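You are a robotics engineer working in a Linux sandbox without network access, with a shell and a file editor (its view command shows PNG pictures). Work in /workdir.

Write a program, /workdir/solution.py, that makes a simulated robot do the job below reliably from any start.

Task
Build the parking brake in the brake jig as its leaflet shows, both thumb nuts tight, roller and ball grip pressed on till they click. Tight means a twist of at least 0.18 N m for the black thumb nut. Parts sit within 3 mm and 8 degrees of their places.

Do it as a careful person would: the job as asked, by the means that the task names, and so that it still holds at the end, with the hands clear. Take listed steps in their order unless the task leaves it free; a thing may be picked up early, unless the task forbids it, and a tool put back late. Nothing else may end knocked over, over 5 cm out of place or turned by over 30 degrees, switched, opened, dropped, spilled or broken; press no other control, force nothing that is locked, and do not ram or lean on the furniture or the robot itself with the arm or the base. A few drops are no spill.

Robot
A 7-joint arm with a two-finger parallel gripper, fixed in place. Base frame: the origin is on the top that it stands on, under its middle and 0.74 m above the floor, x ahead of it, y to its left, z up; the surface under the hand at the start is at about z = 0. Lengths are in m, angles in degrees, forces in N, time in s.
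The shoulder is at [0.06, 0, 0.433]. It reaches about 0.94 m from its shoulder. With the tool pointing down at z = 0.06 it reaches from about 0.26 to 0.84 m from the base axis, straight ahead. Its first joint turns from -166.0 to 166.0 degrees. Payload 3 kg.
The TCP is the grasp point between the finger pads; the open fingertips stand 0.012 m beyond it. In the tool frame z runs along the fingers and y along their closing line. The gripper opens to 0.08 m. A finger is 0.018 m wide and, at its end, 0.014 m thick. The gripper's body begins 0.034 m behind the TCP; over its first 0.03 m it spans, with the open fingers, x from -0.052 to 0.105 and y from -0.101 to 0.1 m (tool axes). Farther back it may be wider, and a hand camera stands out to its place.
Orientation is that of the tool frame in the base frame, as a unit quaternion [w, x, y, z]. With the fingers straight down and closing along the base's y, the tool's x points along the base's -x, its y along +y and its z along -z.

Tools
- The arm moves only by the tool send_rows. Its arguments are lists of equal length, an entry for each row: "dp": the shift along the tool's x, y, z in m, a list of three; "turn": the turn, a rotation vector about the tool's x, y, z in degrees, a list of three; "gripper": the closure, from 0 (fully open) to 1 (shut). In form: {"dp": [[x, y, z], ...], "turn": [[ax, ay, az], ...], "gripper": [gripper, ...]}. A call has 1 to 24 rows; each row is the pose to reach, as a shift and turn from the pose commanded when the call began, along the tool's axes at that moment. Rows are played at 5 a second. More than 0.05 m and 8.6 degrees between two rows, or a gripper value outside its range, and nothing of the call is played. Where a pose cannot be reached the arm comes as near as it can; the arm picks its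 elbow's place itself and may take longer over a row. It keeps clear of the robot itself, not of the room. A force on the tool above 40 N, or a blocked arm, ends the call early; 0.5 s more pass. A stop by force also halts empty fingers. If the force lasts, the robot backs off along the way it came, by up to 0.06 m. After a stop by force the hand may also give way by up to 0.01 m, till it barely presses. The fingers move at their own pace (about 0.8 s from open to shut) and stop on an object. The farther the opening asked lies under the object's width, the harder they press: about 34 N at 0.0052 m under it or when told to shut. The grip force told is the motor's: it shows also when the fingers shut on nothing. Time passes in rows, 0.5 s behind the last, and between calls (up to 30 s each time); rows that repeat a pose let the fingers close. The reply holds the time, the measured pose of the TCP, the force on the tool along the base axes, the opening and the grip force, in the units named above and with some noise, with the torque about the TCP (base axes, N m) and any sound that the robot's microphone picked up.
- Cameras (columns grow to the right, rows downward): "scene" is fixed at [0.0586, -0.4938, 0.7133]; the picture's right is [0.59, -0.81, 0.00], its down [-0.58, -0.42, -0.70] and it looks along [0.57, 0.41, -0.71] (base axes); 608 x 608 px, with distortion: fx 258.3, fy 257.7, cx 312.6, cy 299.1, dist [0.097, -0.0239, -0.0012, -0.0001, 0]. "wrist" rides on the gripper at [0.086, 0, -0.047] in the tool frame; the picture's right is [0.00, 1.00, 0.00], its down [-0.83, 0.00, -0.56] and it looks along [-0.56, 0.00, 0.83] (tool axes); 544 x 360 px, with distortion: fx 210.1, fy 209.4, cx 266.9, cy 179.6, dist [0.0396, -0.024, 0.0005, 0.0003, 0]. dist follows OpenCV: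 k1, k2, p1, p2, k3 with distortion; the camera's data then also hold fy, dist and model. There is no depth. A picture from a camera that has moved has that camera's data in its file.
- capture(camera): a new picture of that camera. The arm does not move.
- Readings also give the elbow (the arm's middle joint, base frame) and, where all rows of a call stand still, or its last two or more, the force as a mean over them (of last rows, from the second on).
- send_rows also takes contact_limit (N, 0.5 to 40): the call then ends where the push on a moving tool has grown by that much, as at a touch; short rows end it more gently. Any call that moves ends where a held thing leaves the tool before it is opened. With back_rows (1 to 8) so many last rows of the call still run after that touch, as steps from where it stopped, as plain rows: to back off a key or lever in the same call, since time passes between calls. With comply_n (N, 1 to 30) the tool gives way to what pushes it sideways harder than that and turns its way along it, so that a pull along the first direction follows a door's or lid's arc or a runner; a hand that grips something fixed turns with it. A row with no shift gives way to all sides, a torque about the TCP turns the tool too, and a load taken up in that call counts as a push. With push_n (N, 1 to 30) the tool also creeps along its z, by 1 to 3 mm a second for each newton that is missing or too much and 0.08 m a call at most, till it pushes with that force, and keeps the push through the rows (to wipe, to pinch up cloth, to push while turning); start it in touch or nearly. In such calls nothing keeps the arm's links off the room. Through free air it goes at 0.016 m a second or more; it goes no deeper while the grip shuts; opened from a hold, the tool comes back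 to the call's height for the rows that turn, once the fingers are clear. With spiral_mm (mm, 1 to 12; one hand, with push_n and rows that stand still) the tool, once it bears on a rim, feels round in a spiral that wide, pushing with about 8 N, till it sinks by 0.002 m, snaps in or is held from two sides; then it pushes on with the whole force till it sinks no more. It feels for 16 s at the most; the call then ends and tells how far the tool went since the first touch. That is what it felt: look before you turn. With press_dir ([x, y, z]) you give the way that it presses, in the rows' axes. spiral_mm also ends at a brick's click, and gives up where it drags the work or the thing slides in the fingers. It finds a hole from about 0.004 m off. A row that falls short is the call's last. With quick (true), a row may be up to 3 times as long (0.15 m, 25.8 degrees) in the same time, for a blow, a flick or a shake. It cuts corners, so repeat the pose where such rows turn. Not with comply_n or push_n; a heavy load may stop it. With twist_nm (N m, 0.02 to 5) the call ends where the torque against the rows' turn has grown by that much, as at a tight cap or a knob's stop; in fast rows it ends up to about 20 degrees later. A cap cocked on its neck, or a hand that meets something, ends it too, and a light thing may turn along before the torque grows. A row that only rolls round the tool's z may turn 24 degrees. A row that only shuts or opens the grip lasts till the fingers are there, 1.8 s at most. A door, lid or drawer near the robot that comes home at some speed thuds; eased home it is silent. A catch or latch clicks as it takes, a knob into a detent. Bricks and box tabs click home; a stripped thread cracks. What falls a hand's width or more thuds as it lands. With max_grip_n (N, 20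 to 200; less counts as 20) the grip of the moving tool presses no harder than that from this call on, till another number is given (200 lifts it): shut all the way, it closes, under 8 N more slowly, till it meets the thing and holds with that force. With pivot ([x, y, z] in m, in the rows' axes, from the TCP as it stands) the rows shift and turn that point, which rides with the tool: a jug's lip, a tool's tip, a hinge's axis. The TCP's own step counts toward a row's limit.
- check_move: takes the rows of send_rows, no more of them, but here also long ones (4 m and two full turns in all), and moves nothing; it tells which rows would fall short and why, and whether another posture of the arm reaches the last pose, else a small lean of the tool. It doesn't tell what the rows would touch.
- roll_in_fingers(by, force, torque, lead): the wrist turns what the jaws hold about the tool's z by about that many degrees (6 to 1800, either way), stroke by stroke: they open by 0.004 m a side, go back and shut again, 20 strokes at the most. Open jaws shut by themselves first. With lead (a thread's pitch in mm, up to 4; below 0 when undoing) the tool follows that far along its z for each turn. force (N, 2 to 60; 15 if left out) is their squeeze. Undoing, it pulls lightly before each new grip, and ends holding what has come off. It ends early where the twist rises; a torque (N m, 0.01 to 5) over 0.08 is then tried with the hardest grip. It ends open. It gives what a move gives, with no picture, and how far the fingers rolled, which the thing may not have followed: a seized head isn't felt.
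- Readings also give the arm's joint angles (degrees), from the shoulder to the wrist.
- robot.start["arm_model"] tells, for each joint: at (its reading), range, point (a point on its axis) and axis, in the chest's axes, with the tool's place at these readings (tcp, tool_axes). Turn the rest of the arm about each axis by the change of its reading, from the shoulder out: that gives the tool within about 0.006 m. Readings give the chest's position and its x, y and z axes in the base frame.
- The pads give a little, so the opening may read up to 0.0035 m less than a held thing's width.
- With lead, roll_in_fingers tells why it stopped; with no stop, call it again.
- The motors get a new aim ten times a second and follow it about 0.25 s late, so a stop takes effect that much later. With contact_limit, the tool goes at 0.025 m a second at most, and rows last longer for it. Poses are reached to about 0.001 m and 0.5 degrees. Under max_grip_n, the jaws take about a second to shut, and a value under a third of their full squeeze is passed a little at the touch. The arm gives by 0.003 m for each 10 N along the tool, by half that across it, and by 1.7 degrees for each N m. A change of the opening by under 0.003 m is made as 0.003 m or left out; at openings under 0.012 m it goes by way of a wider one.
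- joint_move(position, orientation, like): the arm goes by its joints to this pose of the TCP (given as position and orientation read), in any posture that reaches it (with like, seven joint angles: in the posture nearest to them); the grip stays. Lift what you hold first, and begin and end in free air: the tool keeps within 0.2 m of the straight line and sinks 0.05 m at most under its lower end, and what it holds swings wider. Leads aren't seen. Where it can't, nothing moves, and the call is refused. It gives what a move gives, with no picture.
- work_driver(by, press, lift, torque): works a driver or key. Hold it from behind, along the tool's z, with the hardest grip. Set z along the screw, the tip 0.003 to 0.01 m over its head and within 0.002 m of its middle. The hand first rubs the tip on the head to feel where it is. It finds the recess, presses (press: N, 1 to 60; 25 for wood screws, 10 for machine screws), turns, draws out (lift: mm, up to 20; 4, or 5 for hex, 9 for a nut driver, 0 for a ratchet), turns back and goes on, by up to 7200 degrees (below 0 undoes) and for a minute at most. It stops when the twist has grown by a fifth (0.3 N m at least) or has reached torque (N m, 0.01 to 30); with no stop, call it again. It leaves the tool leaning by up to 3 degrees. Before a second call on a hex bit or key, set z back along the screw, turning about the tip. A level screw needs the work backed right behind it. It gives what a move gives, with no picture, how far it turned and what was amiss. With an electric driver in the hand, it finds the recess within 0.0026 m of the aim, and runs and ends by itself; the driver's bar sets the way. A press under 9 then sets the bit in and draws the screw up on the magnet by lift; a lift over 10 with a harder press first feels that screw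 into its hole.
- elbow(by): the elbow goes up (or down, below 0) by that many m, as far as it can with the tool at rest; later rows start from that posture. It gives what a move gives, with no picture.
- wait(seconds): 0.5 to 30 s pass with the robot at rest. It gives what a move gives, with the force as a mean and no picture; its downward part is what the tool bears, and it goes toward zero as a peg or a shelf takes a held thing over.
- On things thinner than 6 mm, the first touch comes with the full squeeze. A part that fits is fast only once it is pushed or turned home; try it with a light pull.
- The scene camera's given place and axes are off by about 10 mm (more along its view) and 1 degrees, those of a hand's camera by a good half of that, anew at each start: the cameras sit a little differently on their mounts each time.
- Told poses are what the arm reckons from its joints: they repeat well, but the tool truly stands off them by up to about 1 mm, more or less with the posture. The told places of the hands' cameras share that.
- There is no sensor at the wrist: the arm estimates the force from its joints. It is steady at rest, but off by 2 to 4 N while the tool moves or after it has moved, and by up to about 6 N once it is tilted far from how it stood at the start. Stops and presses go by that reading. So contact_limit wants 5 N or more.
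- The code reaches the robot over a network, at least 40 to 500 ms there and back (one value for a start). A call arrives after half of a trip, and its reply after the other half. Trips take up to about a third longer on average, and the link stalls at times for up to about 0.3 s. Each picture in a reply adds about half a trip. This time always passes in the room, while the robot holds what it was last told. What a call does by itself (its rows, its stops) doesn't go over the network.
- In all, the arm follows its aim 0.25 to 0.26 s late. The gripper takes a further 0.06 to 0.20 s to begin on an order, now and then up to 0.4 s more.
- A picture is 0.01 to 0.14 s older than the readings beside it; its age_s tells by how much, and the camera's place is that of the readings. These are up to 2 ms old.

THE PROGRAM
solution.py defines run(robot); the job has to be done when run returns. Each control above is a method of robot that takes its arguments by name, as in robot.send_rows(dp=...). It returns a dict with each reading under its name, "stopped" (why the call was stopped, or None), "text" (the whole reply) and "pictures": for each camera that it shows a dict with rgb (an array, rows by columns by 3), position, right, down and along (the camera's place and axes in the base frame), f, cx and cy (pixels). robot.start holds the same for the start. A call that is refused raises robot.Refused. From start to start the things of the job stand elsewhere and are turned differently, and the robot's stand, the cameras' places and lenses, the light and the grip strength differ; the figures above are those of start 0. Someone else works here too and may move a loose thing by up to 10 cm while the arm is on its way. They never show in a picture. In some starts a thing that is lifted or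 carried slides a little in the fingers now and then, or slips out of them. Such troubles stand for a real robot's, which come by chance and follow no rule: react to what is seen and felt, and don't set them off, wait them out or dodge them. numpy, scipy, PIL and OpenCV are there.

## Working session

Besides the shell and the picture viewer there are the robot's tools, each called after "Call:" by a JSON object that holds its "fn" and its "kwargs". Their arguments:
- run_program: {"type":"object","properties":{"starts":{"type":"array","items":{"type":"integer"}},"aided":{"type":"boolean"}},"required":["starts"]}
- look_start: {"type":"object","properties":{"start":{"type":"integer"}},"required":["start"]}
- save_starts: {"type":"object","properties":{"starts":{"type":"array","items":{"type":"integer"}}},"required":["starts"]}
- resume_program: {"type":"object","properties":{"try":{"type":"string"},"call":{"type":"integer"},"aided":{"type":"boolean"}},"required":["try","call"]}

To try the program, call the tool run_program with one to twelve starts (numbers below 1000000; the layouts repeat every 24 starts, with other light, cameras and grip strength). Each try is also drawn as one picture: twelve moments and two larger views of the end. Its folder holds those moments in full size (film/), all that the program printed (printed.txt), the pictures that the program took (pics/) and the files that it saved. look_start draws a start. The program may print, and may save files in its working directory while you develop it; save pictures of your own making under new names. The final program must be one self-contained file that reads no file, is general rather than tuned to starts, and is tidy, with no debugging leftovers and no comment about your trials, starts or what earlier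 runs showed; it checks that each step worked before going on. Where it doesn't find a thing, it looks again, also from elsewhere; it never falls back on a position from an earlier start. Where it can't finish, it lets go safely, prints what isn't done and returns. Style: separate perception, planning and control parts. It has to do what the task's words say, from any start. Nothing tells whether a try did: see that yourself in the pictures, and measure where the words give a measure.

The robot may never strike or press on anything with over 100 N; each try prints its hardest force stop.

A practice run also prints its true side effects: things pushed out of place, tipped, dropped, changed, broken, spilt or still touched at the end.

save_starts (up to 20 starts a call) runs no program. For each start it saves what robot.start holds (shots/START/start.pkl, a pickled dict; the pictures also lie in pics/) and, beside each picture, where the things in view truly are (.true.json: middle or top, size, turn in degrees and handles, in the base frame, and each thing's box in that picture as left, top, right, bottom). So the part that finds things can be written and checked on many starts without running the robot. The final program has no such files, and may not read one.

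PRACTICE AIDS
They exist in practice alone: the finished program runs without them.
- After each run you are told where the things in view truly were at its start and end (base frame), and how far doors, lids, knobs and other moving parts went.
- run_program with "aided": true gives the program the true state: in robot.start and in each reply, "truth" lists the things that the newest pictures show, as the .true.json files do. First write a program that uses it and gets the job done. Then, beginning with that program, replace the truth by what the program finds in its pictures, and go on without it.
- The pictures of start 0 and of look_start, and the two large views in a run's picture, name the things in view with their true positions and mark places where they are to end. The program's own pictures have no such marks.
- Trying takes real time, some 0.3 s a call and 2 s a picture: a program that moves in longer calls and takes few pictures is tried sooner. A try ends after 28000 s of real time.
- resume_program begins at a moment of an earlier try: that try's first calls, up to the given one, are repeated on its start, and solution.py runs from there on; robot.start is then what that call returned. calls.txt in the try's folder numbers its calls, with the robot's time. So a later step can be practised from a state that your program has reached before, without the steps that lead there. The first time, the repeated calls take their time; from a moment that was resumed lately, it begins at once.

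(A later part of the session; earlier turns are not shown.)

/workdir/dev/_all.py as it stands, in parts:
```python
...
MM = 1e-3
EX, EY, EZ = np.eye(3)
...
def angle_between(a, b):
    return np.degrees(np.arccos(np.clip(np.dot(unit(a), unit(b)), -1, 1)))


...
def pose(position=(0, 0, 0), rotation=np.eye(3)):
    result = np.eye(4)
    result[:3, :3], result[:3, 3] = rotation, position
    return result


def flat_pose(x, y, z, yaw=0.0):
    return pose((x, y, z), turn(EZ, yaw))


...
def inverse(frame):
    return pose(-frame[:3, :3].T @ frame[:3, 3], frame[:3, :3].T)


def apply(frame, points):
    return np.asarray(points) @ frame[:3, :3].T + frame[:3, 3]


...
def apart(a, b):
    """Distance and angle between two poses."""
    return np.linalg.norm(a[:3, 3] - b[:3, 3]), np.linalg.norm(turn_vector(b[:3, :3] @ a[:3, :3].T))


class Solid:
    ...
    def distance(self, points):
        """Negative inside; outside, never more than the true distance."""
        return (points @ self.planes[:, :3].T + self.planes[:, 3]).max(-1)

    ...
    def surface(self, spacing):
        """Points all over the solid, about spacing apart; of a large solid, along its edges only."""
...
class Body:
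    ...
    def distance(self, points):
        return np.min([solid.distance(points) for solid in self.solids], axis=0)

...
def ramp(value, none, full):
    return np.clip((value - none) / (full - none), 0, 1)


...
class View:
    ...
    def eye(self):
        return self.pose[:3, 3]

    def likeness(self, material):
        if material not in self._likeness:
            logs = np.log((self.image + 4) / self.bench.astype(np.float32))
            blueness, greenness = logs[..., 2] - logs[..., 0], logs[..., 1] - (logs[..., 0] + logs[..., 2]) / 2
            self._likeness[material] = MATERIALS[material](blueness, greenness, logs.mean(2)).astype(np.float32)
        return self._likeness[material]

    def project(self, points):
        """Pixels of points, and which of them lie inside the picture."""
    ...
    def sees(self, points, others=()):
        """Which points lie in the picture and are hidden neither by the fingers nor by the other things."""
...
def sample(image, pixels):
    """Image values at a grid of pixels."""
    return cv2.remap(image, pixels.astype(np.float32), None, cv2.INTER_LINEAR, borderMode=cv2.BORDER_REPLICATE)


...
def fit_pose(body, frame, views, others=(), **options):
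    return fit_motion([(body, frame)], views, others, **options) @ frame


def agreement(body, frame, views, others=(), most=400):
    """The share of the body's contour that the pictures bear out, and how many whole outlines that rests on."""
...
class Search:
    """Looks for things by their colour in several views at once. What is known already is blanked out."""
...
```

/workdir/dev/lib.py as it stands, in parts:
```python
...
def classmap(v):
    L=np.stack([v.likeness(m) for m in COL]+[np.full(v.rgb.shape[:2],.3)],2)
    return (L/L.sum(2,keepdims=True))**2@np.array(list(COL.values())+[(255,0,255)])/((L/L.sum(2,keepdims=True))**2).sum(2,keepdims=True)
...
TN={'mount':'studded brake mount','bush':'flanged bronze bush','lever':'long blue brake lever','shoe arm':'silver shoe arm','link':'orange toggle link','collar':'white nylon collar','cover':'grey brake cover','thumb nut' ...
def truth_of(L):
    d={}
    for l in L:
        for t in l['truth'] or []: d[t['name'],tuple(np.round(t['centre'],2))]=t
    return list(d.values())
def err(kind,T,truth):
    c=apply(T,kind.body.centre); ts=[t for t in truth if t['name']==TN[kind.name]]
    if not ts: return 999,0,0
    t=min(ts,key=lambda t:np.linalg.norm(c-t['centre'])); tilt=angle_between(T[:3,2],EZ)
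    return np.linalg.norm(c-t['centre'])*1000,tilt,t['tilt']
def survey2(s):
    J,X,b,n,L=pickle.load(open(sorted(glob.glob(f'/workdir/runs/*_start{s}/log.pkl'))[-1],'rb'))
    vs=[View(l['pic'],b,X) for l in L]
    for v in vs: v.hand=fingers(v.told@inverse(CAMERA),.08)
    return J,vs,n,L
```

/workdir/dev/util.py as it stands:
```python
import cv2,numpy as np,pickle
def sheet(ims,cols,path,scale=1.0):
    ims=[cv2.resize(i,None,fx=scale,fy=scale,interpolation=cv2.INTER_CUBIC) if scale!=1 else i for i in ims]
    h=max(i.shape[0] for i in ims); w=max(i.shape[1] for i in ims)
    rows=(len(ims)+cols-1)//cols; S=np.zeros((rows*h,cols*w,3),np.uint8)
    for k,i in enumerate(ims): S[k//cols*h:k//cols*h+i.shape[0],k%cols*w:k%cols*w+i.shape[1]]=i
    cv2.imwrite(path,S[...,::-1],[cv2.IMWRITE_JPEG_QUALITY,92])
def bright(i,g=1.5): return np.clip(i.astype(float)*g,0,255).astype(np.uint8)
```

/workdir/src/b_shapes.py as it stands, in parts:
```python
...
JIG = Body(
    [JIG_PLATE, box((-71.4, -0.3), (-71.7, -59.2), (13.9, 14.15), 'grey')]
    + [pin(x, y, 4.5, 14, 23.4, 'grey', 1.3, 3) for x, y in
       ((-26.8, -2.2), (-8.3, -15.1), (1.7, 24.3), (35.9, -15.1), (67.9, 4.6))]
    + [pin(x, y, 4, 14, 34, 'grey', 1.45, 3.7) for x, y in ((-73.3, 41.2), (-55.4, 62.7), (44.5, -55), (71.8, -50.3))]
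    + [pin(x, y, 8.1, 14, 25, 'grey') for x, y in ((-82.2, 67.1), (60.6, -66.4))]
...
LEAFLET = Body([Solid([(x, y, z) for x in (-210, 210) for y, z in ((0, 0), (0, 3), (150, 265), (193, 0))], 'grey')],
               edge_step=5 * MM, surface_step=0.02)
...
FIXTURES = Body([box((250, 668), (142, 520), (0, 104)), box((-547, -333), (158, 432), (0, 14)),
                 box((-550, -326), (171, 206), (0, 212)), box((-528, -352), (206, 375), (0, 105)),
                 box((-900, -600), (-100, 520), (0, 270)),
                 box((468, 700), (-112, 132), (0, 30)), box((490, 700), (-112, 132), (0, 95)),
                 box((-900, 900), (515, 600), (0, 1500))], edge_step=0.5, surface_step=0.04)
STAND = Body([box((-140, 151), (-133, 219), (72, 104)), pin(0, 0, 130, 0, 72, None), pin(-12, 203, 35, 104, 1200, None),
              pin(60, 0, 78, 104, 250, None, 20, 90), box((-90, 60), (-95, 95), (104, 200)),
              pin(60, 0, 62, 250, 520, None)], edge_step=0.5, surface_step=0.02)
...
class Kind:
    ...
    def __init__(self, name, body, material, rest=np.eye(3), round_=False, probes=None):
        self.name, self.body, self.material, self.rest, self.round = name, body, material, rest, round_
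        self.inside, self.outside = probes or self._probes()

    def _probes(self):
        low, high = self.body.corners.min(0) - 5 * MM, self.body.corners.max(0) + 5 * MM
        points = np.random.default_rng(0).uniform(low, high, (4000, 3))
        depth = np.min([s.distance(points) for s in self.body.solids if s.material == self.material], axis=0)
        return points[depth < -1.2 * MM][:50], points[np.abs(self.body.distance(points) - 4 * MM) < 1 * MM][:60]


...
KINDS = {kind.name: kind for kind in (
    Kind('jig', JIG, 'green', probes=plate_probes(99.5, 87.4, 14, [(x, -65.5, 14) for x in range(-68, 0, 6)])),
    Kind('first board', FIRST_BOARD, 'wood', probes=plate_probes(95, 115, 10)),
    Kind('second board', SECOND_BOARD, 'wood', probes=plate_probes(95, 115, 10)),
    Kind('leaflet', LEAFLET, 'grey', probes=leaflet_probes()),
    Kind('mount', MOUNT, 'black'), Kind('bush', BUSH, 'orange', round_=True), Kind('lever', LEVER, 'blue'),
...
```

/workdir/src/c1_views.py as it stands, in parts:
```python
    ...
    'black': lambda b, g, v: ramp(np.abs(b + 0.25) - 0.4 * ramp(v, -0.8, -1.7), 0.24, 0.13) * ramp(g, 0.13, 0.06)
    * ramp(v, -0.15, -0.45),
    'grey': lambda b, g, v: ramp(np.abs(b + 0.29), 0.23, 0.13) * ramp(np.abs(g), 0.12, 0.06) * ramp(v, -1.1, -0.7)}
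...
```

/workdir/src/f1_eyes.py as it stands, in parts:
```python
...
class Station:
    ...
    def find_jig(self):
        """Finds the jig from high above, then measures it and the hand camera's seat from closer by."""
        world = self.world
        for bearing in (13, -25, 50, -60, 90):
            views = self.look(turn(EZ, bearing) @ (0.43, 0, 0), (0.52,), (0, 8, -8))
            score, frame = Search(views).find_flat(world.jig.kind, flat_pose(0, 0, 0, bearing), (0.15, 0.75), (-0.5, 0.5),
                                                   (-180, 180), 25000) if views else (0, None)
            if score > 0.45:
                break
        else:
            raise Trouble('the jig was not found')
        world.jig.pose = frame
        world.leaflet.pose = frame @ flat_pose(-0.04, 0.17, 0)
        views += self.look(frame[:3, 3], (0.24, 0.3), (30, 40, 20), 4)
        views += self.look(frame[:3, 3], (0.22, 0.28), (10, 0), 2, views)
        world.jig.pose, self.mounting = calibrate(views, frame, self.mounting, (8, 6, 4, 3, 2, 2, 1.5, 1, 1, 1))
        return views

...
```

Call:
{"fn": "run_program", "kwargs": {"starts": [57,63,65,67,71,74,75,79,82], "aided": true}}

```text
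start 57: the program ran to its end; ended at 232 s after 155 calls; force stops 0; side effects: none; picture: runs/013_start57/film.png
truly, at the start (base frame, m): studded brake mount middle [0.092, 0.51, 0.025], turned 18.0 degrees; flanged bronze bush middle [0.366, 0.478, 0.017], turned -107.0 degrees; white nylon collar middle [0.172, 0.064, 0.024], turned -82.0 degrees; flanged bronze bush middle [0.249, 0.259, 0.021], turned 74.0 degrees; white nylon collar middle [0.226, 0.072, 0.024], turned -82.0 degrees; long blue brake lever middle [0.459, 0.504, 0.017], turned -57.0 degrees; silver shoe arm middle [0.299, 0.358, 0.037], turned 108.0 degrees; orange toggle link middle [0.184, -0.035, 0.022], turned -82.0 degrees; grey brake cover middle [0.254, -0.025, 0.021], turned -82.0 degrees; black thumb nut middle [0.451, 0.265, 0.008], turned 51.0 degrees; black thumb nut middle [0.321, 0.233, 0.022], turned -178.0 degrees; red ball grip middle [0.313, 0.099, 0.025], turned -76.0 degrees; fluted shoe roller middle [0.122, 0.312, 0.011], turned 15.0 degrees; first brake kitting board middle [0.304, 0.534, 0.012], turned -93.0 degrees
truly, at the end (base frame, m): white nylon collar middle [0.172, 0.064, 0.024], turned -82.0 degrees; flanged bronze bush middle [0.249, 0.259, 0.021], turned 74.0 degrees; white nylon collar middle [0.226, 0.072, 0.024], turned -82.0 degrees; long blue brake lever middle [0.459, 0.504, 0.017], turned -57.0 degrees; silver shoe arm middle [0.299, 0.358, 0.037], turned 108.0 degrees; orange toggle link middle [0.184, -0.035, 0.022], turned -82.0 degrees; grey brake cover middle [0.254, -0.025, 0.021], turned -82.0 degrees; black thumb nut middle [0.451, 0.265, 0.008], turned 51.0 degrees; red ball grip middle [0.313, 0.099,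 0.025], turned -76.0 degrees; fluted shoe roller middle [0.122, 0.312, 0.011], turned 15.0 degrees; second brake kitting board middle [0.269, 0.007, 0.012], turned -82.0 degrees; gold axle spacer middle [0.295, -0.205, 0.022], turned -90.0 degrees; blue-sealed bearing middle [0.365, -0.205, 0.022], turned -90.0 degrees; studded fork leg middle [0.226, -0.242, 0.05], turned -90.0 degrees; gold axle spacer middle [0.295, -0.26, 0.022], turned -90.0 degrees; blue-sealed bearing middle [0.365, -0.26, 0.022], turned -90.0 degrees
7 18 13 26 3.7

start 63: the program ran to its end; ended at 212 s after 138 calls; force stops 0; side effects: none; picture: runs/013_start63/film.png
truly, at the start (base frame, m): studded brake mount middle [0.339, 0.436, 0.035], turned -72.0 degrees; flanged bronze bush middle [0.306, 0.341, 0.021], turned 71.0 degrees; white nylon collar middle [0.164, 0.113, 0.024], turned -89.0 degrees; flanged bronze bush middle [0.178, 0.608, 0.011], turned -10.0 degrees; white nylon collar middle [0.219, 0.114, 0.024], turned -89.0 degrees; long blue brake lever middle [0.469, 0.443, 0.012], turned -57.0 degrees; silver shoe arm middle [0.254, 0.628, 0.023], turned 11.0 degrees; orange toggle link middle [0.164, 0.013, 0.022], turned -89.0 degrees; grey brake cover middle [0.234, 0.014, 0.021], turned -89.0 degrees; black thumb nut middle [0.385, 0.175, 0.008], turned -132.0 degrees; black thumb nut middle [0.349, 0.29, 0.022], turned 84.0 degrees; red ball grip middle [0.252, 0.194, 0.029], turned -69.0 degrees; fluted shoe roller middle [0.223, 0.347, 0.025], turned -63.0 degrees; first brake kitting board middle [0.295, 0.505, 0.012], turned -90.0 degrees
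truly, at the end (base frame, m): studded brake mount middle [0.339, 0.436, 0.035], turned -72.0 degrees; flanged bronze bush middle [0.306, 0.341, 0.021], turned 71.0 degrees; white nylon collar middle [0.164, 0.113, 0.024], turned -89.0 degrees; flanged bronze bush middle [0.178, 0.608, 0.011], turned -10.0 degrees; white nylon collar middle [0.219, 0.114, 0.024], turned -89.0 degrees; long blue brake lever middle [0.469, 0.443, 0.012], turned -57.0 degrees; silver shoe arm middle [0.254, 0.628, 0.023], turned 11.0 degrees; orange toggle link middle [0.164, 0.013, 0.022], turned -89.0 degrees; grey brake cover middle [0.234, 0.014, 0.021], turned -89.0 degrees; black thumb nut middle [0.385, 0.175, 0.008], turned -132.0 degrees; black thumb nut middle [0.349, 0.29, 0.022], turned 84.0 degrees; red ball grip middle [0.252, 0.194, 0.029], turned -69.0 degrees; fluted shoe roller middle [0.223, 0.347, 0.025], turned -63.0 degrees; second brake kitting board middle [0.253, 0.044, 0.012], turned -89.0 degrees; first brake kitting board middle [0.295, 0.505, 0.012], turned -90.0 degrees; gold axle spacer middle [0.295, -0.205, 0.022], turned -90.0 degrees
7 18 13 23 3.4

start 65: the program ran to its end; ended at 258 s after 144 calls; force stops 0; side effects: none; picture: runs/013_start65/film.png
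truly, at the start (base frame, m): studded brake mount middle [0.427, 0.298, 0.025], turned -3.0 degrees; flanged bronze bush middle [0.617, 0.222, 0.011], turned 79.0 degrees; white nylon collar middle [0.21, -0.09, 0.024], turned -134.0 degrees; flanged bronze bush middle [0.358, 0.168, 0.007], turned 115.0 degrees; white nylon collar middle [0.249, -0.128, 0.024], turned -134.0 degrees; long blue brake lever middle [0.687, 0.139, 0.021], turned 103.0 degrees; silver shoe arm middle [0.486, -0.072, 0.032], turned 147.0 degrees; orange toggle link middle [0.138, -0.16, 0.022], turned -134.0 degrees; grey brake cover middle [0.188, -0.209, 0.021], turned -134.0 degrees; black thumb nut middle [0.342, -0.013, 0.022], turned -67.0 degrees; black thumb nut middle [0.39, -0.124, 0.022], turned -3.0 degrees; red ball grip middle [0.226, -0.264, 0.025], turned 163.0 degrees; fluted shoe roller middle [0.295, 0.121, 0.011], turned -36.0 degrees; first brake kitting board middle [0.552, 0.139, 0.012], turned -139.0 degrees
truly, at the end (base frame, m): studded brake mount middle [0.427, 0.298, 0.025], turned -3.0 degrees; flanged bronze bush middle [0.617, 0.222, 0.011], turned 79.0 degrees; white nylon collar middle [0.21, -0.09, 0.024], turned -134.0 degrees; flanged bronze bush middle [0.358, 0.168, 0.007], turned 115.0 degrees; white nylon collar middle [0.249, -0.128, 0.024], turned -134.0 degrees; long blue brake lever middle [0.687, 0.139, 0.021], turned 103.0 degrees; silver shoe arm middle [0.486, -0.072, 0.032], turned 147.0 degrees; orange toggle link middle [0.138, -0.16, 0.022], turned -134.0 degrees; grey brake cover middle [0.188, -0.209, 0.021], turned -134.0 degrees; black thumb nut middle [0.342, -0.013, 0.022], turned -67.0 degrees; black thumb nut middle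 [0.39, -0.124, 0.022], turned -3.0 degrees; red ball grip middle [0.226, -0.264, 0.025], turned 163.0 degrees; fluted shoe roller middle [0.295, 0.121, 0.011], turned -36.0 degrees; second brake kitting board middle [0.223, -0.202, 0.012], turned -134.0 degrees; blue-sealed bearing middle [0.113, -0.403, 0.022], turned -135.0 degrees; gold axle spacer middle [0.064, -0.354, 0.022], turned -135.0 degrees
7 18 13 26 3.2

start 67: the program ran to its end; ended at 235 s after 152 calls; force stops 0; side effects: none; picture: runs/013_start67/film.png
truly, at the start (base frame, m): studded brake mount middle [0.47, 0.084, 0.025], turned -102.0 degrees; flanged bronze bush middle [0.269, 0.11, 0.007], turned -79.0 degrees; white nylon collar middle [0.61, 0.142, 0.024], turned -22.0 degrees; flanged bronze bush middle [0.338, 0.074, 0.007], turned 131.0 degrees; white nylon collar middle [0.63, 0.193, 0.024], turned -22.0 degrees; long blue brake lever middle [0.299, 0.375, 0.016], turned 174.0 degrees; silver shoe arm middle [0.3, 0.26, 0.037], turned 7.0 degrees; orange toggle link middle [0.702, 0.103, 0.022], turned -22.0 degrees; grey brake cover middle [0.728, 0.168, 0.021], turned -22.0 degrees; black thumb nut middle [0.327, 0.426, 0.008], turned 142.0 degrees; black thumb nut middle [0.433, 0.198, 0.022], turned -155.0 degrees; red ball grip middle [0.685, 0.399, 0.015], turned 175.0 degrees; fluted shoe roller middle [0.498, 0.402, 0.011], turned -92.0 degrees; brake leaflet middle [0.414, 0.59, 0.133], turned 0.0 degrees; first brake kitting board middle [0.245, 0.245, 0.012], turned 0.0 degrees
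truly, at the end (base frame, m): studded brake mount middle [0.47, 0.084, 0.025], turned -102.0 degrees; flanged bronze bush middle [0.269, 0.11, 0.007], turned -79.0 degrees; white nylon collar middle [0.61, 0.142, 0.024], turned -22.0 degrees; flanged bronze bush middle [0.338, 0.074, 0.007], turned 131.0 degrees; white nylon collar middle [0.63, 0.193, 0.024], turned -22.0 degrees; long blue brake lever middle [0.299, 0.375, 0.016], turned 174.0 degrees; silver shoe arm middle [0.3, 0.26, 0.037], turned 7.0 degrees; orange toggle link middle [0.702, 0.103, 0.022], turned -22.0 degrees; grey brake cover middle [0.728, 0.168, 0.021], turned -22.0 degrees; black thumb nut middle [0.327, 0.426, 0.008], turned 142.0 degrees; black thumb nut middle [0.433, 0.198, 0.022], turned -155.0 degrees; red ball grip middle [0.685, 0.399, 0.015], turned 175.0 degrees; fluted shoe roller middle [0.498, 0.402, 0.011], turned -92.0 degrees; second brake kitting board middle [0.708, 0.198, 0.012], turned -22.0 degrees; studded fork leg middle [0.992, 0.176, 0.05], turned 0.0 degrees; wide caster kitting board middle [1.035, 0.245, 0.012], turned 0.0 degrees
7 19 13 27 3.6

start 71: the program ran to its end; ended at 251 s after 156 calls; force stops 0; side effects: none; picture: runs/013_start71/film.png
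truly, at the start (base frame, m): studded brake mount middle [0.057, 0.306, 0.032], turned 90.0 degrees; flanged bronze bush middle [0.216, 0.225, 0.017], turned 144.0 degrees; white nylon collar middle [0.632, 0.108, 0.024], turned 15.0 degrees; flanged bronze bush middle [0.199, 0.448, 0.012], turned -121.0 degrees; white nylon collar middle [0.618, 0.161, 0.024], turned 15.0 degrees; long blue brake lever middle [0.269, 0.508, 0.012], turned 144.0 degrees; silver shoe arm middle [0.349, 0.161, 0.03], turned -42.0 degrees; orange toggle link middle [0.729, 0.131, 0.022], turned 15.0 degrees; grey brake cover middle [0.711, 0.199, 0.021], turned 15.0 degrees; black thumb nut middle [0.729, 0.257, 0.018], turned 166.0 degrees; black thumb nut middle [0.424, 0.421, 0.008], turned -169.0 degrees; red ball grip middle [0.425, 0.288, 0.029], turned 89.0 degrees; fluted shoe roller middle [0.357, 0.272, 0.025], turned -150.0 degrees; first brake kitting board middle [0.172, 0.312, 0.012], turned 16.0 degrees; brake leaflet middle [0.42, 0.674, 0.133], turned 0.0 degrees
truly, at the end (base frame, m): studded brake mount middle [0.057, 0.306, 0.032], turned 90.0 degrees; flanged bronze bush middle [0.216, 0.225, 0.017], turned 144.0 degrees; white nylon collar middle [0.632, 0.108, 0.024], turned 15.0 degrees; white nylon collar middle [0.618, 0.161, 0.024], turned 15.0 degrees; long blue brake lever middle [0.269, 0.508, 0.012], turned 144.0 degrees; silver shoe arm middle [0.349, 0.161, 0.03], turned -42.0 degrees; orange toggle link middle [0.729, 0.131, 0.022], turned 15.0 degrees; grey brake cover middle [0.711, 0.199, 0.021], turned 15.0 degrees; black thumb nut middle [0.729, 0.257, 0.018], turned 166.0 degrees; black thumb nut middle [0.424, 0.421, 0.008], turned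 -169.0 degrees; red ball grip middle [0.425, 0.288, 0.029], turned 89.0 degrees; fluted shoe roller middle [0.357, 0.272, 0.025], turned -150.0 degrees; second brake kitting board middle [0.677, 0.211, 0.012], turned 15.0 degrees; gold axle spacer middle [0.905, 0.295, 0.022], turned 0.0 degrees; studded fork leg middle [0.942, 0.226, 0.05], turned 0.0 degrees; gold axle spacer middle [0.96, 0.295, 0.022], turned 0.0 degrees
7 19 13 28 4.1

start 74: the program ran to its end; ended at 245 s after 149 calls; force stops 0; side effects: none; picture: runs/013_start74/film.png
truly, at the start (base frame, m): studded brake mount middle [0.264, 0.155, 0.03], turned 172.0 degrees; flanged bronze bush middle [0.524, -0.152, 0.021], turned 175.0 degrees; white nylon collar middle [0.495, -0.273, 0.024], turned -77.0 degrees; flanged bronze bush middle [0.582, -0.097, 0.021], turned 38.0 degrees; white nylon collar middle [0.548, -0.261, 0.024], turned -77.0 degrees; long blue brake lever middle [0.406, -0.103, 0.026], turned 90.0 degrees; silver shoe arm middle [0.369, 0.214, 0.04], turned 147.0 degrees; orange toggle link middle [0.516, -0.371, 0.022], turned -77.0 degrees; grey brake cover middle [0.584, -0.355, 0.021], turned -77.0 degrees; black thumb nut middle [0.488, -0.039, 0.022], turned 26.0 degrees; black thumb nut middle [0.79, -0.114, 0.008], turned -69.0 degrees; red ball grip middle [0.668, -0.259, 0.025], turned -30.0 degrees; fluted shoe roller middle [0.596, -0.283, 0.021], turned 116.0 degrees; second brake kitting board middle [0.596, -0.321, 0.012], turned -77.0 degrees
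truly, at the end (base frame, m): studded brake mount middle [0.264, 0.155, 0.03], turned 172.0 degrees; flanged bronze bush middle [0.524, -0.152, 0.021], turned 175.0 degrees; white nylon collar middle [0.495, -0.273, 0.024], turned -77.0 degrees; flanged bronze bush middle [0.582, -0.097, 0.021], turned 38.0 degrees; white nylon collar middle [0.548, -0.261, 0.024], turned -77.0 degrees; long blue brake lever middle [0.406, -0.103, 0.026], turned 90.0 degrees; silver shoe arm middle [0.369, 0.214, 0.04], turned 147.0 degrees; orange toggle link middle [0.516, -0.371, 0.022], turned -77.0 degrees; grey brake cover middle [0.584, -0.355, 0.021], turned -77.0 degrees; black thumb nut middle [0.488, -0.039, 0.022], turned 26.0 degrees; black thumb nut middle [0.79, -0.114, 0.008], turned -69.0 degrees; red ball grip middle [0.668, -0.259, 0.025], turned -30.0 degrees; fluted shoe roller middle [0.596, -0.283, 0.021], turned 116.0 degrees; second brake kitting board middle [0.596, -0.321, 0.012], turned -77.0 degrees; gold axle spacer middle [0.849, -0.431, 0.022], turned -45.0 degrees; studded fork leg middle [0.826, -0.506, 0.05], turned -45.0 degrees
7 19 13 25 3.8

start 75: the program ran to its end; ended at 248 s after 151 calls; force stops 0; side effects: none; picture: runs/013_start75/film.png
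truly, at the start (base frame, m): studded brake mount middle [0.219, 0.279, 0.035], turned -85.0 degrees; flanged bronze bush middle [0.494, 0.191, 0.021], turned -90.0 degrees; white nylon collar middle [0.645, 0.155, 0.024], turned 5.0 degrees; flanged bronze bush middle [0.418, 0.243, 0.021], turned 18.0 degrees; white nylon collar middle [0.641, 0.21, 0.024], turned 5.0 degrees; long blue brake lever middle [0.333, 0.324, 0.022], turned 100.0 degrees; silver shoe arm middle [0.352, 0.051, 0.01], turned -178.0 degrees; orange toggle link middle [0.745, 0.162, 0.022], turned 5.0 degrees; grey brake cover middle [0.739, 0.232, 0.021], turned 5.0 degrees; black thumb nut middle [0.404, 0.423, 0.008], turned -15.0 degrees; black thumb nut middle [0.789, 0.292, 0.018], turned 92.0 degrees; red ball grip middle [0.5, 0.247, 0.029], turned 148.0 degrees; fluted shoe roller middle [0.661, 0.265, 0.021], turned 16.0 degrees; second brake kitting board middle [0.708, 0.249, 0.012], turned 5.0 degrees; brake leaflet middle [0.477, 0.586, 0.133], turned -4.0 degrees; first brake kitting board middle [0.257, 0.198, 0.012], turned 7.0 degrees
truly, at the end (base frame, m): studded brake mount middle [0.219, 0.279, 0.035], turned -85.0 degrees; flanged bronze bush middle [0.494, 0.191, 0.021], turned -90.0 degrees; white nylon collar middle [0.645, 0.155, 0.024], turned 5.0 degrees; flanged bronze bush middle [0.418, 0.243, 0.021], turned 18.0 degrees; white nylon collar middle [0.641, 0.21, 0.024], turned 5.0 degrees; long blue brake lever middle [0.333, 0.324, 0.022], turned 100.0 degrees; silver shoe arm middle [0.352, 0.051, 0.01], turned -178.0 degrees; orange toggle link middle [0.745, 0.162, 0.022], turned 5.0 degrees; grey brake cover middle [0.739, 0.232, 0.021], turned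 5.0 degrees; black thumb nut middle [0.404, 0.423, 0.008], turned -15.0 degrees; black thumb nut middle [0.789, 0.292, 0.018], turned 92.0 degrees; red ball grip middle [0.5, 0.247, 0.029], turned 148.0 degrees; fluted shoe roller middle [0.661, 0.265, 0.021], turned 16.0 degrees; second brake kitting board middle [0.708, 0.249, 0.012], turned 5.0 degrees; blue-sealed bearing middle [0.955, 0.315, 0.022], turned 0.0 degrees; gold axle spacer middle [0.955, 0.245, 0.022], turned 0.0 degrees
7 19 13 27 3.4

start 79: the program ran to its end; ended at 227 s after 146 calls; force stops 0; side effects: none; picture: runs/013_start79/film.png
truly, at the start (base frame, m): studded brake mount middle [0.097, 0.372, 0.025], turned -25.0 degrees; flanged bronze bush middle [0.417, 0.57, 0.007], turned 111.0 degrees; white nylon collar middle [0.197, 0.147, 0.024], turned -88.0 degrees; flanged bronze bush middle [0.453, 0.484, 0.007], turned -109.0 degrees; white nylon collar middle [0.252, 0.149, 0.024], turned -88.0 degrees; long blue brake lever middle [0.336, 0.545, 0.03], turned 70.0 degrees; silver shoe arm middle [0.268, 0.375, 0.037], turned -59.0 degrees; orange toggle link middle [0.199, 0.047, 0.022], turned -88.0 degrees; grey brake cover middle [0.269, 0.05, 0.021], turned -88.0 degrees; black thumb nut middle [0.328, -0.029, 0.013], turned -175.0 degrees; black thumb nut middle [0.482, 0.377, 0.008], turned -177.0 degrees; red ball grip middle [0.309, -0.093, 0.015], turned 21.0 degrees; fluted shoe roller middle [0.326, 0.239, 0.025], turned 105.0 degrees; first brake kitting board middle [0.29, 0.515, 0.012], turned -88.0 degrees
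truly, at the end (base frame, m): studded brake mount middle [0.097, 0.372, 0.025], turned -25.0 degrees; flanged bronze bush middle [0.417, 0.57, 0.007], turned 111.0 degrees; white nylon collar middle [0.197, 0.147, 0.024], turned -88.0 degrees; flanged bronze bush middle [0.453, 0.484, 0.007], turned -109.0 degrees; white nylon collar middle [0.252, 0.149, 0.024], turned -88.0 degrees; long blue brake lever middle [0.336, 0.545, 0.03], turned 70.0 degrees; silver shoe arm middle [0.268, 0.375, 0.037], turned -59.0 degrees; orange toggle link middle [0.199, 0.047, 0.022], turned -88.0 degrees; grey brake cover middle [0.269, 0.05, 0.021], turned -88.0 degrees; black thumb nut middle [0.328, -0.029, 0.013], turned -175.0 degrees; black thumb nut middle [0.482, 0.377, 0.008], turned -177.0 degrees; red ball grip middle [0.309, -0.093, 0.015], turned 21.0 degrees; fluted shoe roller middle [0.326, 0.239, 0.025], turned 105.0 degrees; gold axle spacer middle [0.295, -0.205, 0.022], turned -90.0 degrees; blue-sealed bearing middle [0.365, -0.205, 0.022], turned -90.0 degrees; gold axle spacer middle [0.295, -0.26, 0.022], turned -90.0 degrees
7 18 13 25 4.2

start 82: the program ran to its end; ended at 233 s after 152 calls; force stops 0; side effects: none; picture: runs/013_start82/film.png
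truly, at the start (base frame, m): studded brake mount middle [0.44, 0.321, 0.031], turned -36.0 degrees; flanged bronze bush middle [0.398, -0.023, 0.021], turned 102.0 degrees; white nylon collar middle [0.185, -0.08, 0.024], turned -129.0 degrees; flanged bronze bush middle [0.445, -0.174, 0.007], turned -48.0 degrees; white nylon collar middle [0.227, -0.115, 0.024], turned -129.0 degrees; long blue brake lever middle [0.523, 0.12, 0.022], turned -42.0 degrees; silver shoe arm middle [0.381, 0.112, 0.027], turned -49.0 degrees; orange toggle link middle [0.12, -0.157, 0.022], turned -129.0 degrees; grey brake cover middle [0.175, -0.201, 0.021], turned -129.0 degrees; black thumb nut middle [0.287, 0.075, 0.008], turned -59.0 degrees; black thumb nut middle [0.348, -0.007, 0.022], turned -113.0 degrees; red ball grip middle [0.189, -0.343, 0.015], turned -61.0 degrees; fluted shoe roller middle [0.501, -0.165, 0.011], turned -67.0 degrees; brake leaflet middle [0.636, -0.281, 0.133], turned -141.0 degrees; second brake kitting board middle [0.209, -0.19, 0.012], turned -129.0 degrees
truly, at the end (base frame, m): white nylon collar middle [0.185, -0.08, 0.024], turned -129.0 degrees; white nylon collar middle [0.227, -0.115, 0.024], turned -129.0 degrees; orange toggle link middle [0.12, -0.157, 0.022], turned -129.0 degrees; grey brake cover middle [0.175, -0.201, 0.021], turned -129.0 degrees; black thumb nut middle [0.287, 0.075, 0.008], turned -59.0 degrees; red ball grip middle [0.189, -0.343, 0.015], turned -61.0 degrees; second brake kitting board middle [0.209, -0.19, 0.012], turned -129.0 degrees; blue-sealed bearing middle [0.078, -0.438, 0.022], turned -135.0 degrees; gold axle spacer middle [0.028, -0.389, 0.022], turned -135.0 degrees; blue-sealed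 bearing middle [0.039, -0.477, 0.022], turned -135.0 degrees; gold axle spacer middle [-0.011, -0.428, 0.022], turned -135.0 degrees; studded fork leg middle [-0.047, -0.366, 0.05], turned -135.0 degrees; silver thumb nut middle [-0.011, -0.479, 0.026], turned -135.0 degrees; wide caster kitting board middle [-0.028, -0.445, 0.012], turned -135.0 degrees; green bumper middle [-0.019, -0.542, 0.03], turned -135.0 degrees; yellow urethane wheel middle [-0.079, -0.482, 0.025], turned -135.0 degrees
7 18 13 26 3.5
```

```bash
cd /workdir
cat > src/c2_search.py <<'EOF'


# ======================================================================================================================
# Perception: finding things
# ======================================================================================================================

FLAT_SLACK = (0.01, 0.01, 1e-6, 1e-6, 1e-6, 0.1)


def near_things(things, point, reach):
    return [(body, frame) for body, frame in things
            if np.linalg.norm(apply(frame, body.centre) - point) < body.radius + reach]


def open_pixels(view, things):
    """A mask of the pixels that none of the solids (solid, pose) covers."""
    mask = np.ones(view.rgb.shape[:2], np.uint8)
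    for solid, frame in things + [(solid, frame) for body, frame in view.hand for solid in body.solids]:
        corners = apply(frame, solid.surface(0) if solid.large else solid.corners)
        corners = corners[(corners - view.eye) @ view.pose[:3, 2] > 0.02]
        if len(corners) > 2:
            hull = cv2.convexHull(np.round(view.project(corners)[0]).astype(np.int32))
            cv2.fillConvexPoly(mask, hull, 0)
            cv2.polylines(mask, [hull], True, 0, 2)
    return mask


class Evidence:
    """From 0 to 1: how well several views agree that points lie in something of one material."""

    def __init__(self, views, material, known=()):
        alike = [(solid, frame) for body, frame in known for solid in body.solids
                 if solid.material in (material, None) or body is LEAFLET]
        self.layers = [(view, np.dstack([np.log(0.1 + 0.9 * view.likeness(material)), np.ones(view.rgb.shape[:2])])
                        .astype(np.float32) * open_pixels(view, alike)[..., None]) for view in views]

    def __call__(self, points):
        total = np.zeros(points.shape[:-1] + (2,), np.float32)
        for view, layer in self.layers:
            pixels, shown = view.project(points)
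            total += shown[..., None] * sample(layer, pixels)
        return np.exp(total[..., 0] / np.maximum(total[..., 1], 1)) * (total[..., 1] > min(2, len(self.layers)) - 0.5)


class Volume:
    """The evidence for a material in the cells round a place, and the room that known things take up there."""
    HEIGHT = 0.085

    def __init__(self, evidence, known, middle, half, cell):
        self.low, self.cell = np.r_[middle[:2] - half, -1.5 * cell], cell
        steps = [np.arange(low, high, cell) for low, high in zip(self.low, np.r_[middle[:2] + half, self.HEIGHT])]
        self.points = np.stack(np.meshgrid(*steps, indexing='ij'), -1)
        self.shape = np.array(self.points.shape[:3])
        depth = self.points[..., 2].copy()
        for body, frame in known:
            for solid in body.solids:
                corners = (apply(frame, solid.corners) - self.low) / cell
                cells = tuple(slice(max(0, int(low) - 2), max(0, int(high) + 4))
                              for low, high in zip(corners.min(0), corners.max(0)))
                depth[cells] = np.minimum(depth[cells], solid.distance(apply(inverse(frame), self.points[cells])))
        values = evidence(self.points.reshape(self.shape[0], -1, 3)).reshape(self.shape)
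        self.inside, self.outside = np.where(depth < 0, -0.3, values), np.where(depth < 1.5 * MM, 0.1, values)
        self.tops = np.where(depth < cell, self.points[..., 2] - np.maximum(depth, 0), 0).max(2)

    def cells(self, points):
        return tuple(np.moveaxis(np.clip(np.round((points - self.low) / self.cell).astype(int), 0, self.shape - 1), -1, 0))

    def clearance(self, points):
        """How far sets of points are above what could bear them."""
        return (points[..., 2] - self.tops[self.cells(points)[:2]]).min(-1)


def placed(points, centres, rotations):
    return centres[:, None] + points @ rotations.transpose(0, 2, 1)


def climb(kind, rate, centres, rotations, spread, rounds, brood):
    """Better and better poses, bred from the best of those given; the best distinct ones with their rates."""
    random, marks = np.random.default_rng(1), np.eye(3)[2:] if kind.round else np.eye(3)[::2]
    for count in range(rounds):
        rates = np.concatenate([rate(centres[k:k + 4000], rotations[k:k + 4000]) for k in range(0, len(centres), 4000)])
        traits = np.c_[centres / 0.01, (marks @ rotations.transpose(0, 2, 1)).reshape(len(rates), -1) / 0.5]
        best, rest = [], np.argsort(-rates)[:2000]
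        while len(rest) and len(best) < max(6, 40 * 0.7 ** count):
            best.append(rest[0])
            rest = rest[np.linalg.norm(traits[rest] - traits[rest[0]], axis=1) > 1]
        if count == rounds - 1:
            return [(rates[k], pose(centres[k] - rotations[k] @ kind.body.centre, rotations[k])) for k in best]
        parents = np.resize(best, brood)
        steps = random.normal(size=(brood, 6)) * spread * 0.75 ** count
        steps[:len(best)] = 0
        centres = centres[parents] + steps[:, :3]
        rotations = Rotation.from_rotvec(steps[:, 3:]).as_matrix() @ rotations[parents]


def find_flat(kind, views, known, frame, xs, ys, yaws, tries=1500):
    """A thing that stands level in a region of the frame's plane, with its score."""
    def rate(centres, rotations):
        inside, outside = (evidence(placed(probes - kind.body.centre, centres, rotations)).mean(1)
                           for probes in (kind.inside, kind.outside))
        return inside - outside

    evidence = Evidence(views, kind.material, known)
    x, y, yaw = np.random.default_rng(1).uniform(*np.transpose([xs, ys, yaws]), (tries, 3)).T
    rotations = frame[:3, :3] @ Rotation.from_rotvec(np.outer(yaw, EZ), degrees=True).as_matrix()
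    centres = apply(frame, np.c_[x, y, 0 * x]) + rotations @ kind.body.centre
    return climb(kind, rate, centres, rotations, (0.012, 0.012, 0, 0, 0, 0.08), 8, 300)[0]


def find_seeds(kind, views, known, frame, xs, ys, count):
    """The likeliest places of a part in a region of the frame's plane, with their scores."""
    cell = max(2 * MM, np.sqrt(np.ptp(xs) * np.ptp(ys) / 40000))
    grid = np.stack(np.meshgrid(np.arange(*xs, cell), np.arange(*ys, cell)), -1)
    points = np.stack([apply(frame, np.dstack([grid, np.full(grid.shape[:2], z * MM)])) for z in (5, 12, 20, 28, 36)])
    levels = Evidence(views, kind.material, known)(points.reshape(-1, grid.shape[1], 3)) ** 2
    size, seeds = min(kind.body.radius / 2.2, 0.014) / cell, []
    levels = np.stack([cv2.GaussianBlur(level, (0, 0), size) for level in levels.reshape(points.shape[:3])])
    while len(seeds) < count and levels.max() > 0.1:
        seeds.append((levels.max(), points[np.unravel_index(levels.argmax(), levels.shape)]))
        levels[:, np.linalg.norm(points[0, ..., :2] - seeds[-1][1][:2], axis=2) < 0.8 * kind.body.radius + 0.006] = 0
    return seeds


def best_views(views, known, point, count):
    """Views that show the point from close by and from directions well apart."""
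    around = point + 0.012 * np.array([EX, -EX, EY, -EY, EZ])
    large = [(body, frame) for body, frame in known if body in (STAND, FIXTURES, LEAFLET)]
    rest, chosen = [view for view in views if view.sees(around, large).all()], []
    while rest and len(chosen) < count:
        chosen.append(min(rest, key=lambda view: np.linalg.norm(view.eye - point) * (1 + sum(
            ramp(angle_between(view.eye - point, other.eye - point), 25, 0) for other in chosen))))
        rest.remove(chosen[-1])
    return chosen


def rough_poses(kind, views, known, seed, tries=20000):
    """Poses of a part round the seed in which it fills what the views show of its colour, with their scores."""
    def rate(centres, rotations):
        inside, outside, skin = (placed(probes - body.centre, centres, rotations)
                                 for probes in (kind.inside, kind.outside, kind.skin))
        lean = np.abs(np.arccos(np.clip(rotations[:, 2, 2], -1, 1)) - np.arccos(kind.rest[2, 2]))
        return (volume.inside[volume.cells(inside)].mean(1) - volume.outside[volume.cells(outside)].mean(1)
                - 0.1 * ramp(volume.clearance(skin), 1 * MM, 8 * MM) - 0.03 * ramp(lean, 0, 0.8))

    body, random = kind.body, np.random.default_rng(1)
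    volume = Volume(Evidence(views, kind.material), near_things(known, seed, 2 * body.radius + 0.02), seed,
                    1.9 * body.radius + 0.01, np.clip(body.radius / 18, 1.2 * MM, 2.2 * MM))
    odds = np.maximum(volume.inside, 0.01) ** 4 * (np.linalg.norm(volume.points - seed, axis=-1) < 0.02)
    anchors = volume.points.reshape(-1, 3)[random.choice(odds.size, tries, p=odds.ravel() / odds.sum())]
    spins = Rotation.from_rotvec(np.outer(random.uniform(0, 2 * np.pi, tries), EZ))
    leans = random.normal(size=(tries, 3)) * np.resize([0, 0.2, 1.5], tries)[:, None]
    rotations = (spins * Rotation.from_rotvec(leans)).as_matrix() @ kind.rest
    starts = kind.inside[random.integers(len(kind.inside), size=tries)] - body.centre
    centres = anchors - np.einsum('nij,nj->ni', rotations, starts)
    return climb(kind, rate, centres, rotations, (0.003,) * 3 + (min(0.25, 0.004 / body.radius + 0.04),) * 3, 9, 1500)


def settle(kind, frame, views, known, reaches=(2, 1.5, 1, 1)):
    """The pose fitted to the edges, and its worth: mostly the agreement, a little its being a usual pose."""
    others = near_things(known, apply(frame, kind.body.centre), 0.1)
    frame = fit_pose(kind.body, frame, views, others, reaches=reaches, most=200)
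    share, shown = agreement(kind.body, frame, views, others, most=200)
    lean = abs(angle_between(frame[:3, 2], EZ) - angle_between(kind.rest[:, 2], EZ))
    sunk = -apply(frame, kind.body.corners)[:, 2].min()
    return share * min(1, shown) * (1 - 0.1 * ramp(lean, 10, 60)) * ramp(sunk, 8 * MM, 2 * MM), frame


def find_pose(kind, views, known, seed):
    """The best pose of a part round the seed, with its worth."""
    views = best_views(views, known, seed, 5)
    found = rough_poses(kind, views, known, seed) if len(views) > 1 else []
    return max([settle(kind, frame, views[:4], known) for score, frame in found if score > 0.75 * found[0][0] > 0],
               key=lambda hit: hit[0], default=(0, None))
EOF
python3 - <<'EOF'
s=open('/workdir/src/b_shapes.py').read()
s=s.replace("""        self.inside, self.outside = probes or self._probes()
""","""        self.inside, self.outside = probes or self._probes()
        self.skin = body.surface[::1 + len(body.surface) // 60]
""")
s=s.replace("return points[depth < -1.2 * MM][:50], points[np.abs(self.body.distance(points) - 4 * MM) < 1 * MM][:60]","return points[depth < -0.8 * MM][:70], points[np.abs(self.body.distance(points) - 3.5 * MM) < 1 * MM][:90]")
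s=s.replace("(4000, 3))","(8000, 3))")
open('/workdir/src/b_shapes.py','w').write(s)
s=open('/workdir/src/f1_eyes.py').read()
s=s.replace("""Search(views).find_flat(world.jig.kind, flat_pose(0, 0, 0, bearing), (0.15, 0.75), (-0.5, 0.5),
                                                   (-180, 180), 25000)""","""find_flat(world.jig.kind, views, (), flat_pose(0, 0, 0, bearing), (0.15, 0.75), (-0.5, 0.5),
                                     (-180, 180), 25000)""")
open('/workdir/src/f1_eyes.py','w').write(s)
EOF
cd dev; cat > t1.py <<'EOF'
from lib import *
for s in map(int,sys.argv[1:]):
    J,vs,n,L=survey2(s); tr=truth_of(L); t0=time.time(); msg=''; sv=[v for v,l in zip(vs,L) if l['tag'] in('jig','survey')][1:]
    K=[(FIXTURES,J),(STAND,np.eye(4)),(JIG,J)]; W=[]
    for n,xs,ys,yw in (('leaflet',(-.2,.12),(.15,.36),(-15,15)),('first board',(-.38,-.15),(-.2,.15),(-45,45)),('second board',(.15,.34),(-.2,.15),(-45,45))):
        k=KINDS[n]; sc,T=find_flat(k,sv,K,J,xs,ys,yw,1200); T=fit_pose(k.body,T,sv,K,slack=FLAT_SLACK); K.append((k.body,T)); e=err(k,T,tr)[0]; W.append((n,T))
        if e>8 or sc<.5: msg+=f' {n} {sc:.2f} e{e:.0f}|'
    msg+=f't{time.time()-t0:.1f}|'; lo=9
    for n in ('link','cover','collar','collar','lever','ball grip','bush','bush','mount','roller','thumb nut','thumb nut','shoe arm'):
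        k=KINDS[n]; seeds=find_seeds(k,sv,K,J,(-.5,.47),(-.38,.3),3); seeds=[p for _,p in seeds]
        if n=='collar': seeds=[apply(W[2][1],np.array([-69,y,23])*MM) for y in (-33,-88)][len([1 for m,_ in W if m=='collar']):][:1]
        f=[find_pose(k,vs,K,p) for p in seeds]
        if not f: msg+=f' {n} NONE|'; continue
        i=int(np.argmax([x[0] for x in f])); w,T=f[i]
        if T is None: msg+=f' {n} NONE2|'; continue
        e,t1,t2=err(k,T,tr); K.append((k.body,T)); W.append((n,T)); lo=min(lo,w)
        if n in('link','cover','collar','roller'): t1=min(t1,180-t1)
        if e>2.5 or abs(t1-t2)>6 or w<.35 or i: msg+=f' {n} #{i} w{w:.2f} e{e:.0f} tilt{t1:.0f}/{t2}|'
    print(s,msg,f'lo{lo:.2f} t{time.time()-t0:.1f}',flush=True); pickle.dump((J,W),open(f'w{s}.pkl','wb'))
EOF
export OMP_NUM_THREADS=1; python3 -c "import lib"; python3 t1.py 57 63 65 67 71 > o1.txt & sleep 1; python3 t1.py 74 75 79 82; wait; cat o1.txt
```

```text
74 t2.2| collar #0 w0.52 e1 tilt13/0| collar #0 w0.52 e1 tilt15/0| lever #1 w0.51 e1 tilt1/0| ball grip #2 w0.57 e2 tilt85/90| bush #0 w0.36 e1 tilt25/0| mount #1 w0.47 e1 tilt7/8| thumb nut #0 w0.25 e7 tilt129/0| shoe arm #1 w0.36 e3 tilt20/17| lo0.25 t26.7
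75 t2.1| link #1 w0.52 e1 tilt1/0| lever #1 w0.44 e2 tilt9/8| ball grip #2 w0.58 e0 tilt82/82| mount #0 w0.08 e213 tilt2/0| roller #2 w0.19 e462 tilt89/90| thumb nut #2 w0.07 e403 tilt9/0| thumb nut #0 w0.06 e425 tilt15/0| shoe arm #1 w0.16 e40 tilt46/90| lo0.06 t24.9
79 t2.0| lever #1 w0.26 e3 tilt1/0| ball grip #2 w0.57 e2 tilt79/82| bush #0 w0.25 e1 tilt6/0| bush #0 w0.23 e3 tilt9/0| mount #0 w0.21 e3 tilt3/0| roller #0 w0.02 e254 tilt86/89| thumb nut #1 w0.13 e216 tilt24/0| thumb nut #2 w0.58 e0 tilt9/0| lo0.02 t25.5
82 t2.1| cover #0 w0.32 e2 tilt1/0| collar #0 w0.30 e4 tilt12/0| collar #0 w0.53 e3 tilt7/0| lever #1 w0.31 e3 tilt1/0| bush #1 w0.40 e310 tilt84/0| mount #0 w0.09 e5 tilt5/10| thumb nut #2 w0.70 e2 tilt1/0| thumb nut #2 w0.24 e234 tilt14/0| shoe arm #0 w0.37 e3 tilt39/38| lo0.09 t27.1
57 t2.1| link #1 w0.58 e1 tilt0/0| cover #0 w0.50 e2 tilt16/0| collar #0 w0.52 e2 tilt8/0| ball grip #1 w0.64 e1 tilt81/82| bush #2 w0.51 e0 tilt10/0| bush #0 w0.49 e1 tilt11/0| mount #1 w0.20 e3 tilt1/0| roller #1 w0.56 e2 tilt90/89| thumb nut #0 w0.05 e243 tilt12/0| thumb nut #2 w0.60 e1 tilt14/0| shoe arm #1 w0.31 e3 tilt6/0| lo0.05 t26.0
63 t2.1| link #2 w0.45 e1 tilt6/0| cover #0 w0.47 e3 tilt4/0| collar #0 w0.59 e2 tilt12/0| lever #1 w0.47 e1 tilt1/0| ball grip #1 w0.47 e2 tilt81/82| bush #0 w0.48 e3 tilt9/0| bush #0 w0.25 e4 tilt12/42| mount #0 w0.24 e2 tilt2/0| roller #1 w0.52 e1 tilt87/90| thumb nut #2 w0.12 e266 tilt12/0| thumb nut #0 w0.50 e1 tilt8/0| shoe arm #1 w0.30 e1 tilt0/0| lo0.12 t25.1
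65 t2.0| collar #0 w0.37 e3 tilt8/0| collar #0 w0.26 e5 tilt42/0| ball grip #2 w0.61 e2 tilt81/82| bush #1 w0.37 e1 tilt47/44| bush #0 w0.36 e1 tilt8/0| mount #0 w0.05 e39 tilt3/0| thumb nut #0 w0.31 e3 tilt28/0| thumb nut #0 w0.27 e3 tilt30/0| shoe arm #1 w0.30 e11 tilt41/13| lo0.05 t25.5
67 t2.1| collar #0 w0.30 e2 tilt20/0| collar #0 w0.46 e1 tilt16/0| lever #0 w0.35 e3 tilt10/37| bush #1 w0.42 e1 tilt9/0| mount #1 w0.04 e467 tilt6/0| roller #1 w0.06 e499 tilt82/90| thumb nut #1 w0.04 e376 tilt40/0| thumb nut #1 w0.06 e346 tilt18/0| shoe arm #1 w0.17 e7 tilt12/5| lo0.04 t25.2
71 t2.1| link #1 w0.62 e1 tilt1/0| collar #0 w0.42 e1 tilt15/0| lever #1 w0.50 e2 tilt1/0| ball grip #1 w0.46 e3 tilt77/82| bush #2 w0.51 e1 tilt2/0| bush #0 w0.36 e6 tilt178/45| mount #2 w0.07 e143 tilt23/14| roller #0 w0.05 e334 tilt87/89| thumb nut #0 w0.02 e451 tilt28/0| thumb nut #2 w0.02 e490 tilt24/0| shoe arm #1 w0.37 e2 tilt11/12| lo0.02 t25.6
```

```bash
cd /workdir/dev && cat > t10.py <<'EOF'
from lib import *
name=sys.argv[1]; ims=[]
for s in map(int,sys.argv[2:]):
    J,vs,n,L=survey2(s); tr=truth_of(L); t=[t for t in tr if t['name']==TN[name]][0]; c=np.array(t['centre'])
    v=best_views(vs,[],c,3)[1]; u=v.project(c[None])[0][0].astype(int); r=70
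    x0,y0=max(u[0]-r,0),max(u[1]-r,0); sl=np.s_[y0:y0+2*r,x0:x0+2*r]
    a=np.zeros((2*r,2*r,3),np.uint8); b=a.copy(); A=bright(v.rgb[sl],1.5); a[:A.shape[0],:A.shape[1]]=A; b[:A.shape[0],:A.shape[1]]=classmap(v)[sl]
    ims.append(cv2.resize(np.vstack([a,b]),None,fx=1.6,fy=1.6)); print(s,v.bench)
cv2.imwrite('v/a.png',np.hstack(ims)[...,::-1])
EOF
OMP_NUM_THREADS=1 python3 t10.py mount 67 71 75 65 82 74
```

```text
67 [ 88.09  98.6  106.3 ]
71 [ 83.29  95.46 103.69]
75 [ 94.21 116.18 134.59]
65 [ 97.2  110.46 120.17]
82 [112.94 125.06 131.36]
74 [72.04 85.97 98.15]
```

View /workdir/dev/v/a.png

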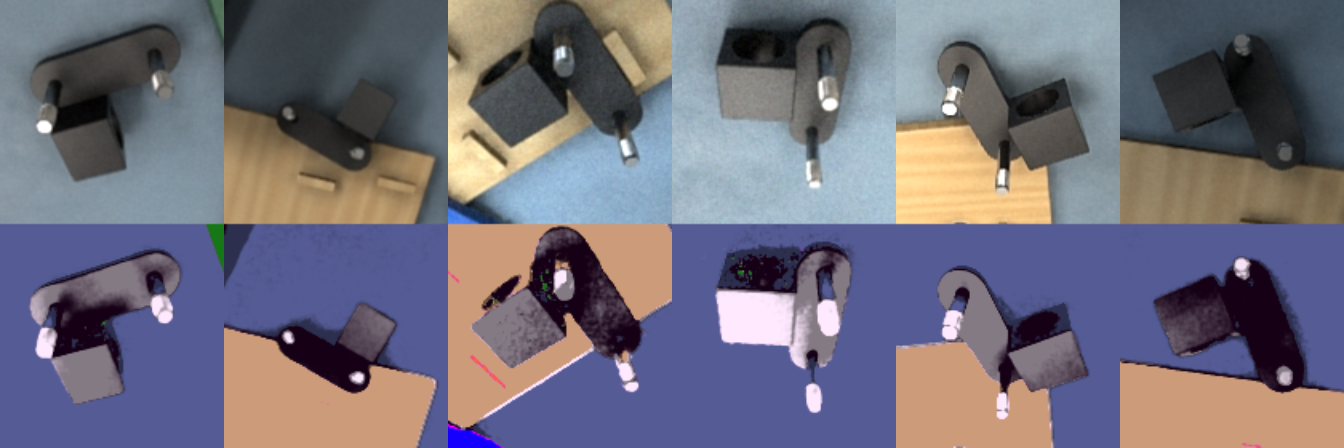

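```bash
cd /workdir/dev && sed -i 's/    \* ramp(v, -0.15, -0.45),/    * ramp(v, 0.3, -0.2),/' ../src/c1_views.py && cat > t11.py <<'EOF'
from lib import *
mat=sys.argv[1]; ims=[]
for s in map(int,sys.argv[2:]):
    J,vs,n,L=survey2(s); tr=truth_of(L); sv=[v for v,l in zip(vs,L) if l['tag'] in('jig','survey')][1:]
    _,W=pickle.load(open(f'w{s}.pkl','rb')); K=[(FIXTURES,J),(STAND,np.eye(4)),(JIG,J)]+[(KINDS[n].body,T) for n,T in W[:3]]
    g=np.stack(np.meshgrid(np.arange(-.5,.47,.00225),np.arange(.3,-.38,-.00225)),-1); E=Evidence(sv,mat,K)
    m=np.max([E(apply(J,np.dstack([g,np.full(g.shape[:2],z)]))) for z in (.005,.02,.036)],0)
    im=cv2.cvtColor((m*255).astype(np.uint8),cv2.COLOR_GRAY2RGB)
    for t in tr:
        if any(TN[k]==t['name'] and KINDS[k].material==mat for k in TN):
            p=apply(inverse(J),t['centre']); cv2.circle(im,(int((p[0]+.5)/.00225),int((.3-p[1])/.00225)),18,(255,0,0),1)
    for v in sv: p=apply(inverse(J),v.eye); cv2.circle(im,(int((p[0]+.5)/.00225),int((.3-p[1])/.00225)),2,(0,255,0),-1)
    ims.append(im)
cv2.imwrite('v/a.png',np.vstack([np.hstack(ims[:3]),np.hstack(ims[3:6])])[...,::-1])
EOF
OMP_NUM_THREADS=1 python3 t11.py black 67 71 75 65 82 57
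```

```text
(no output)
```

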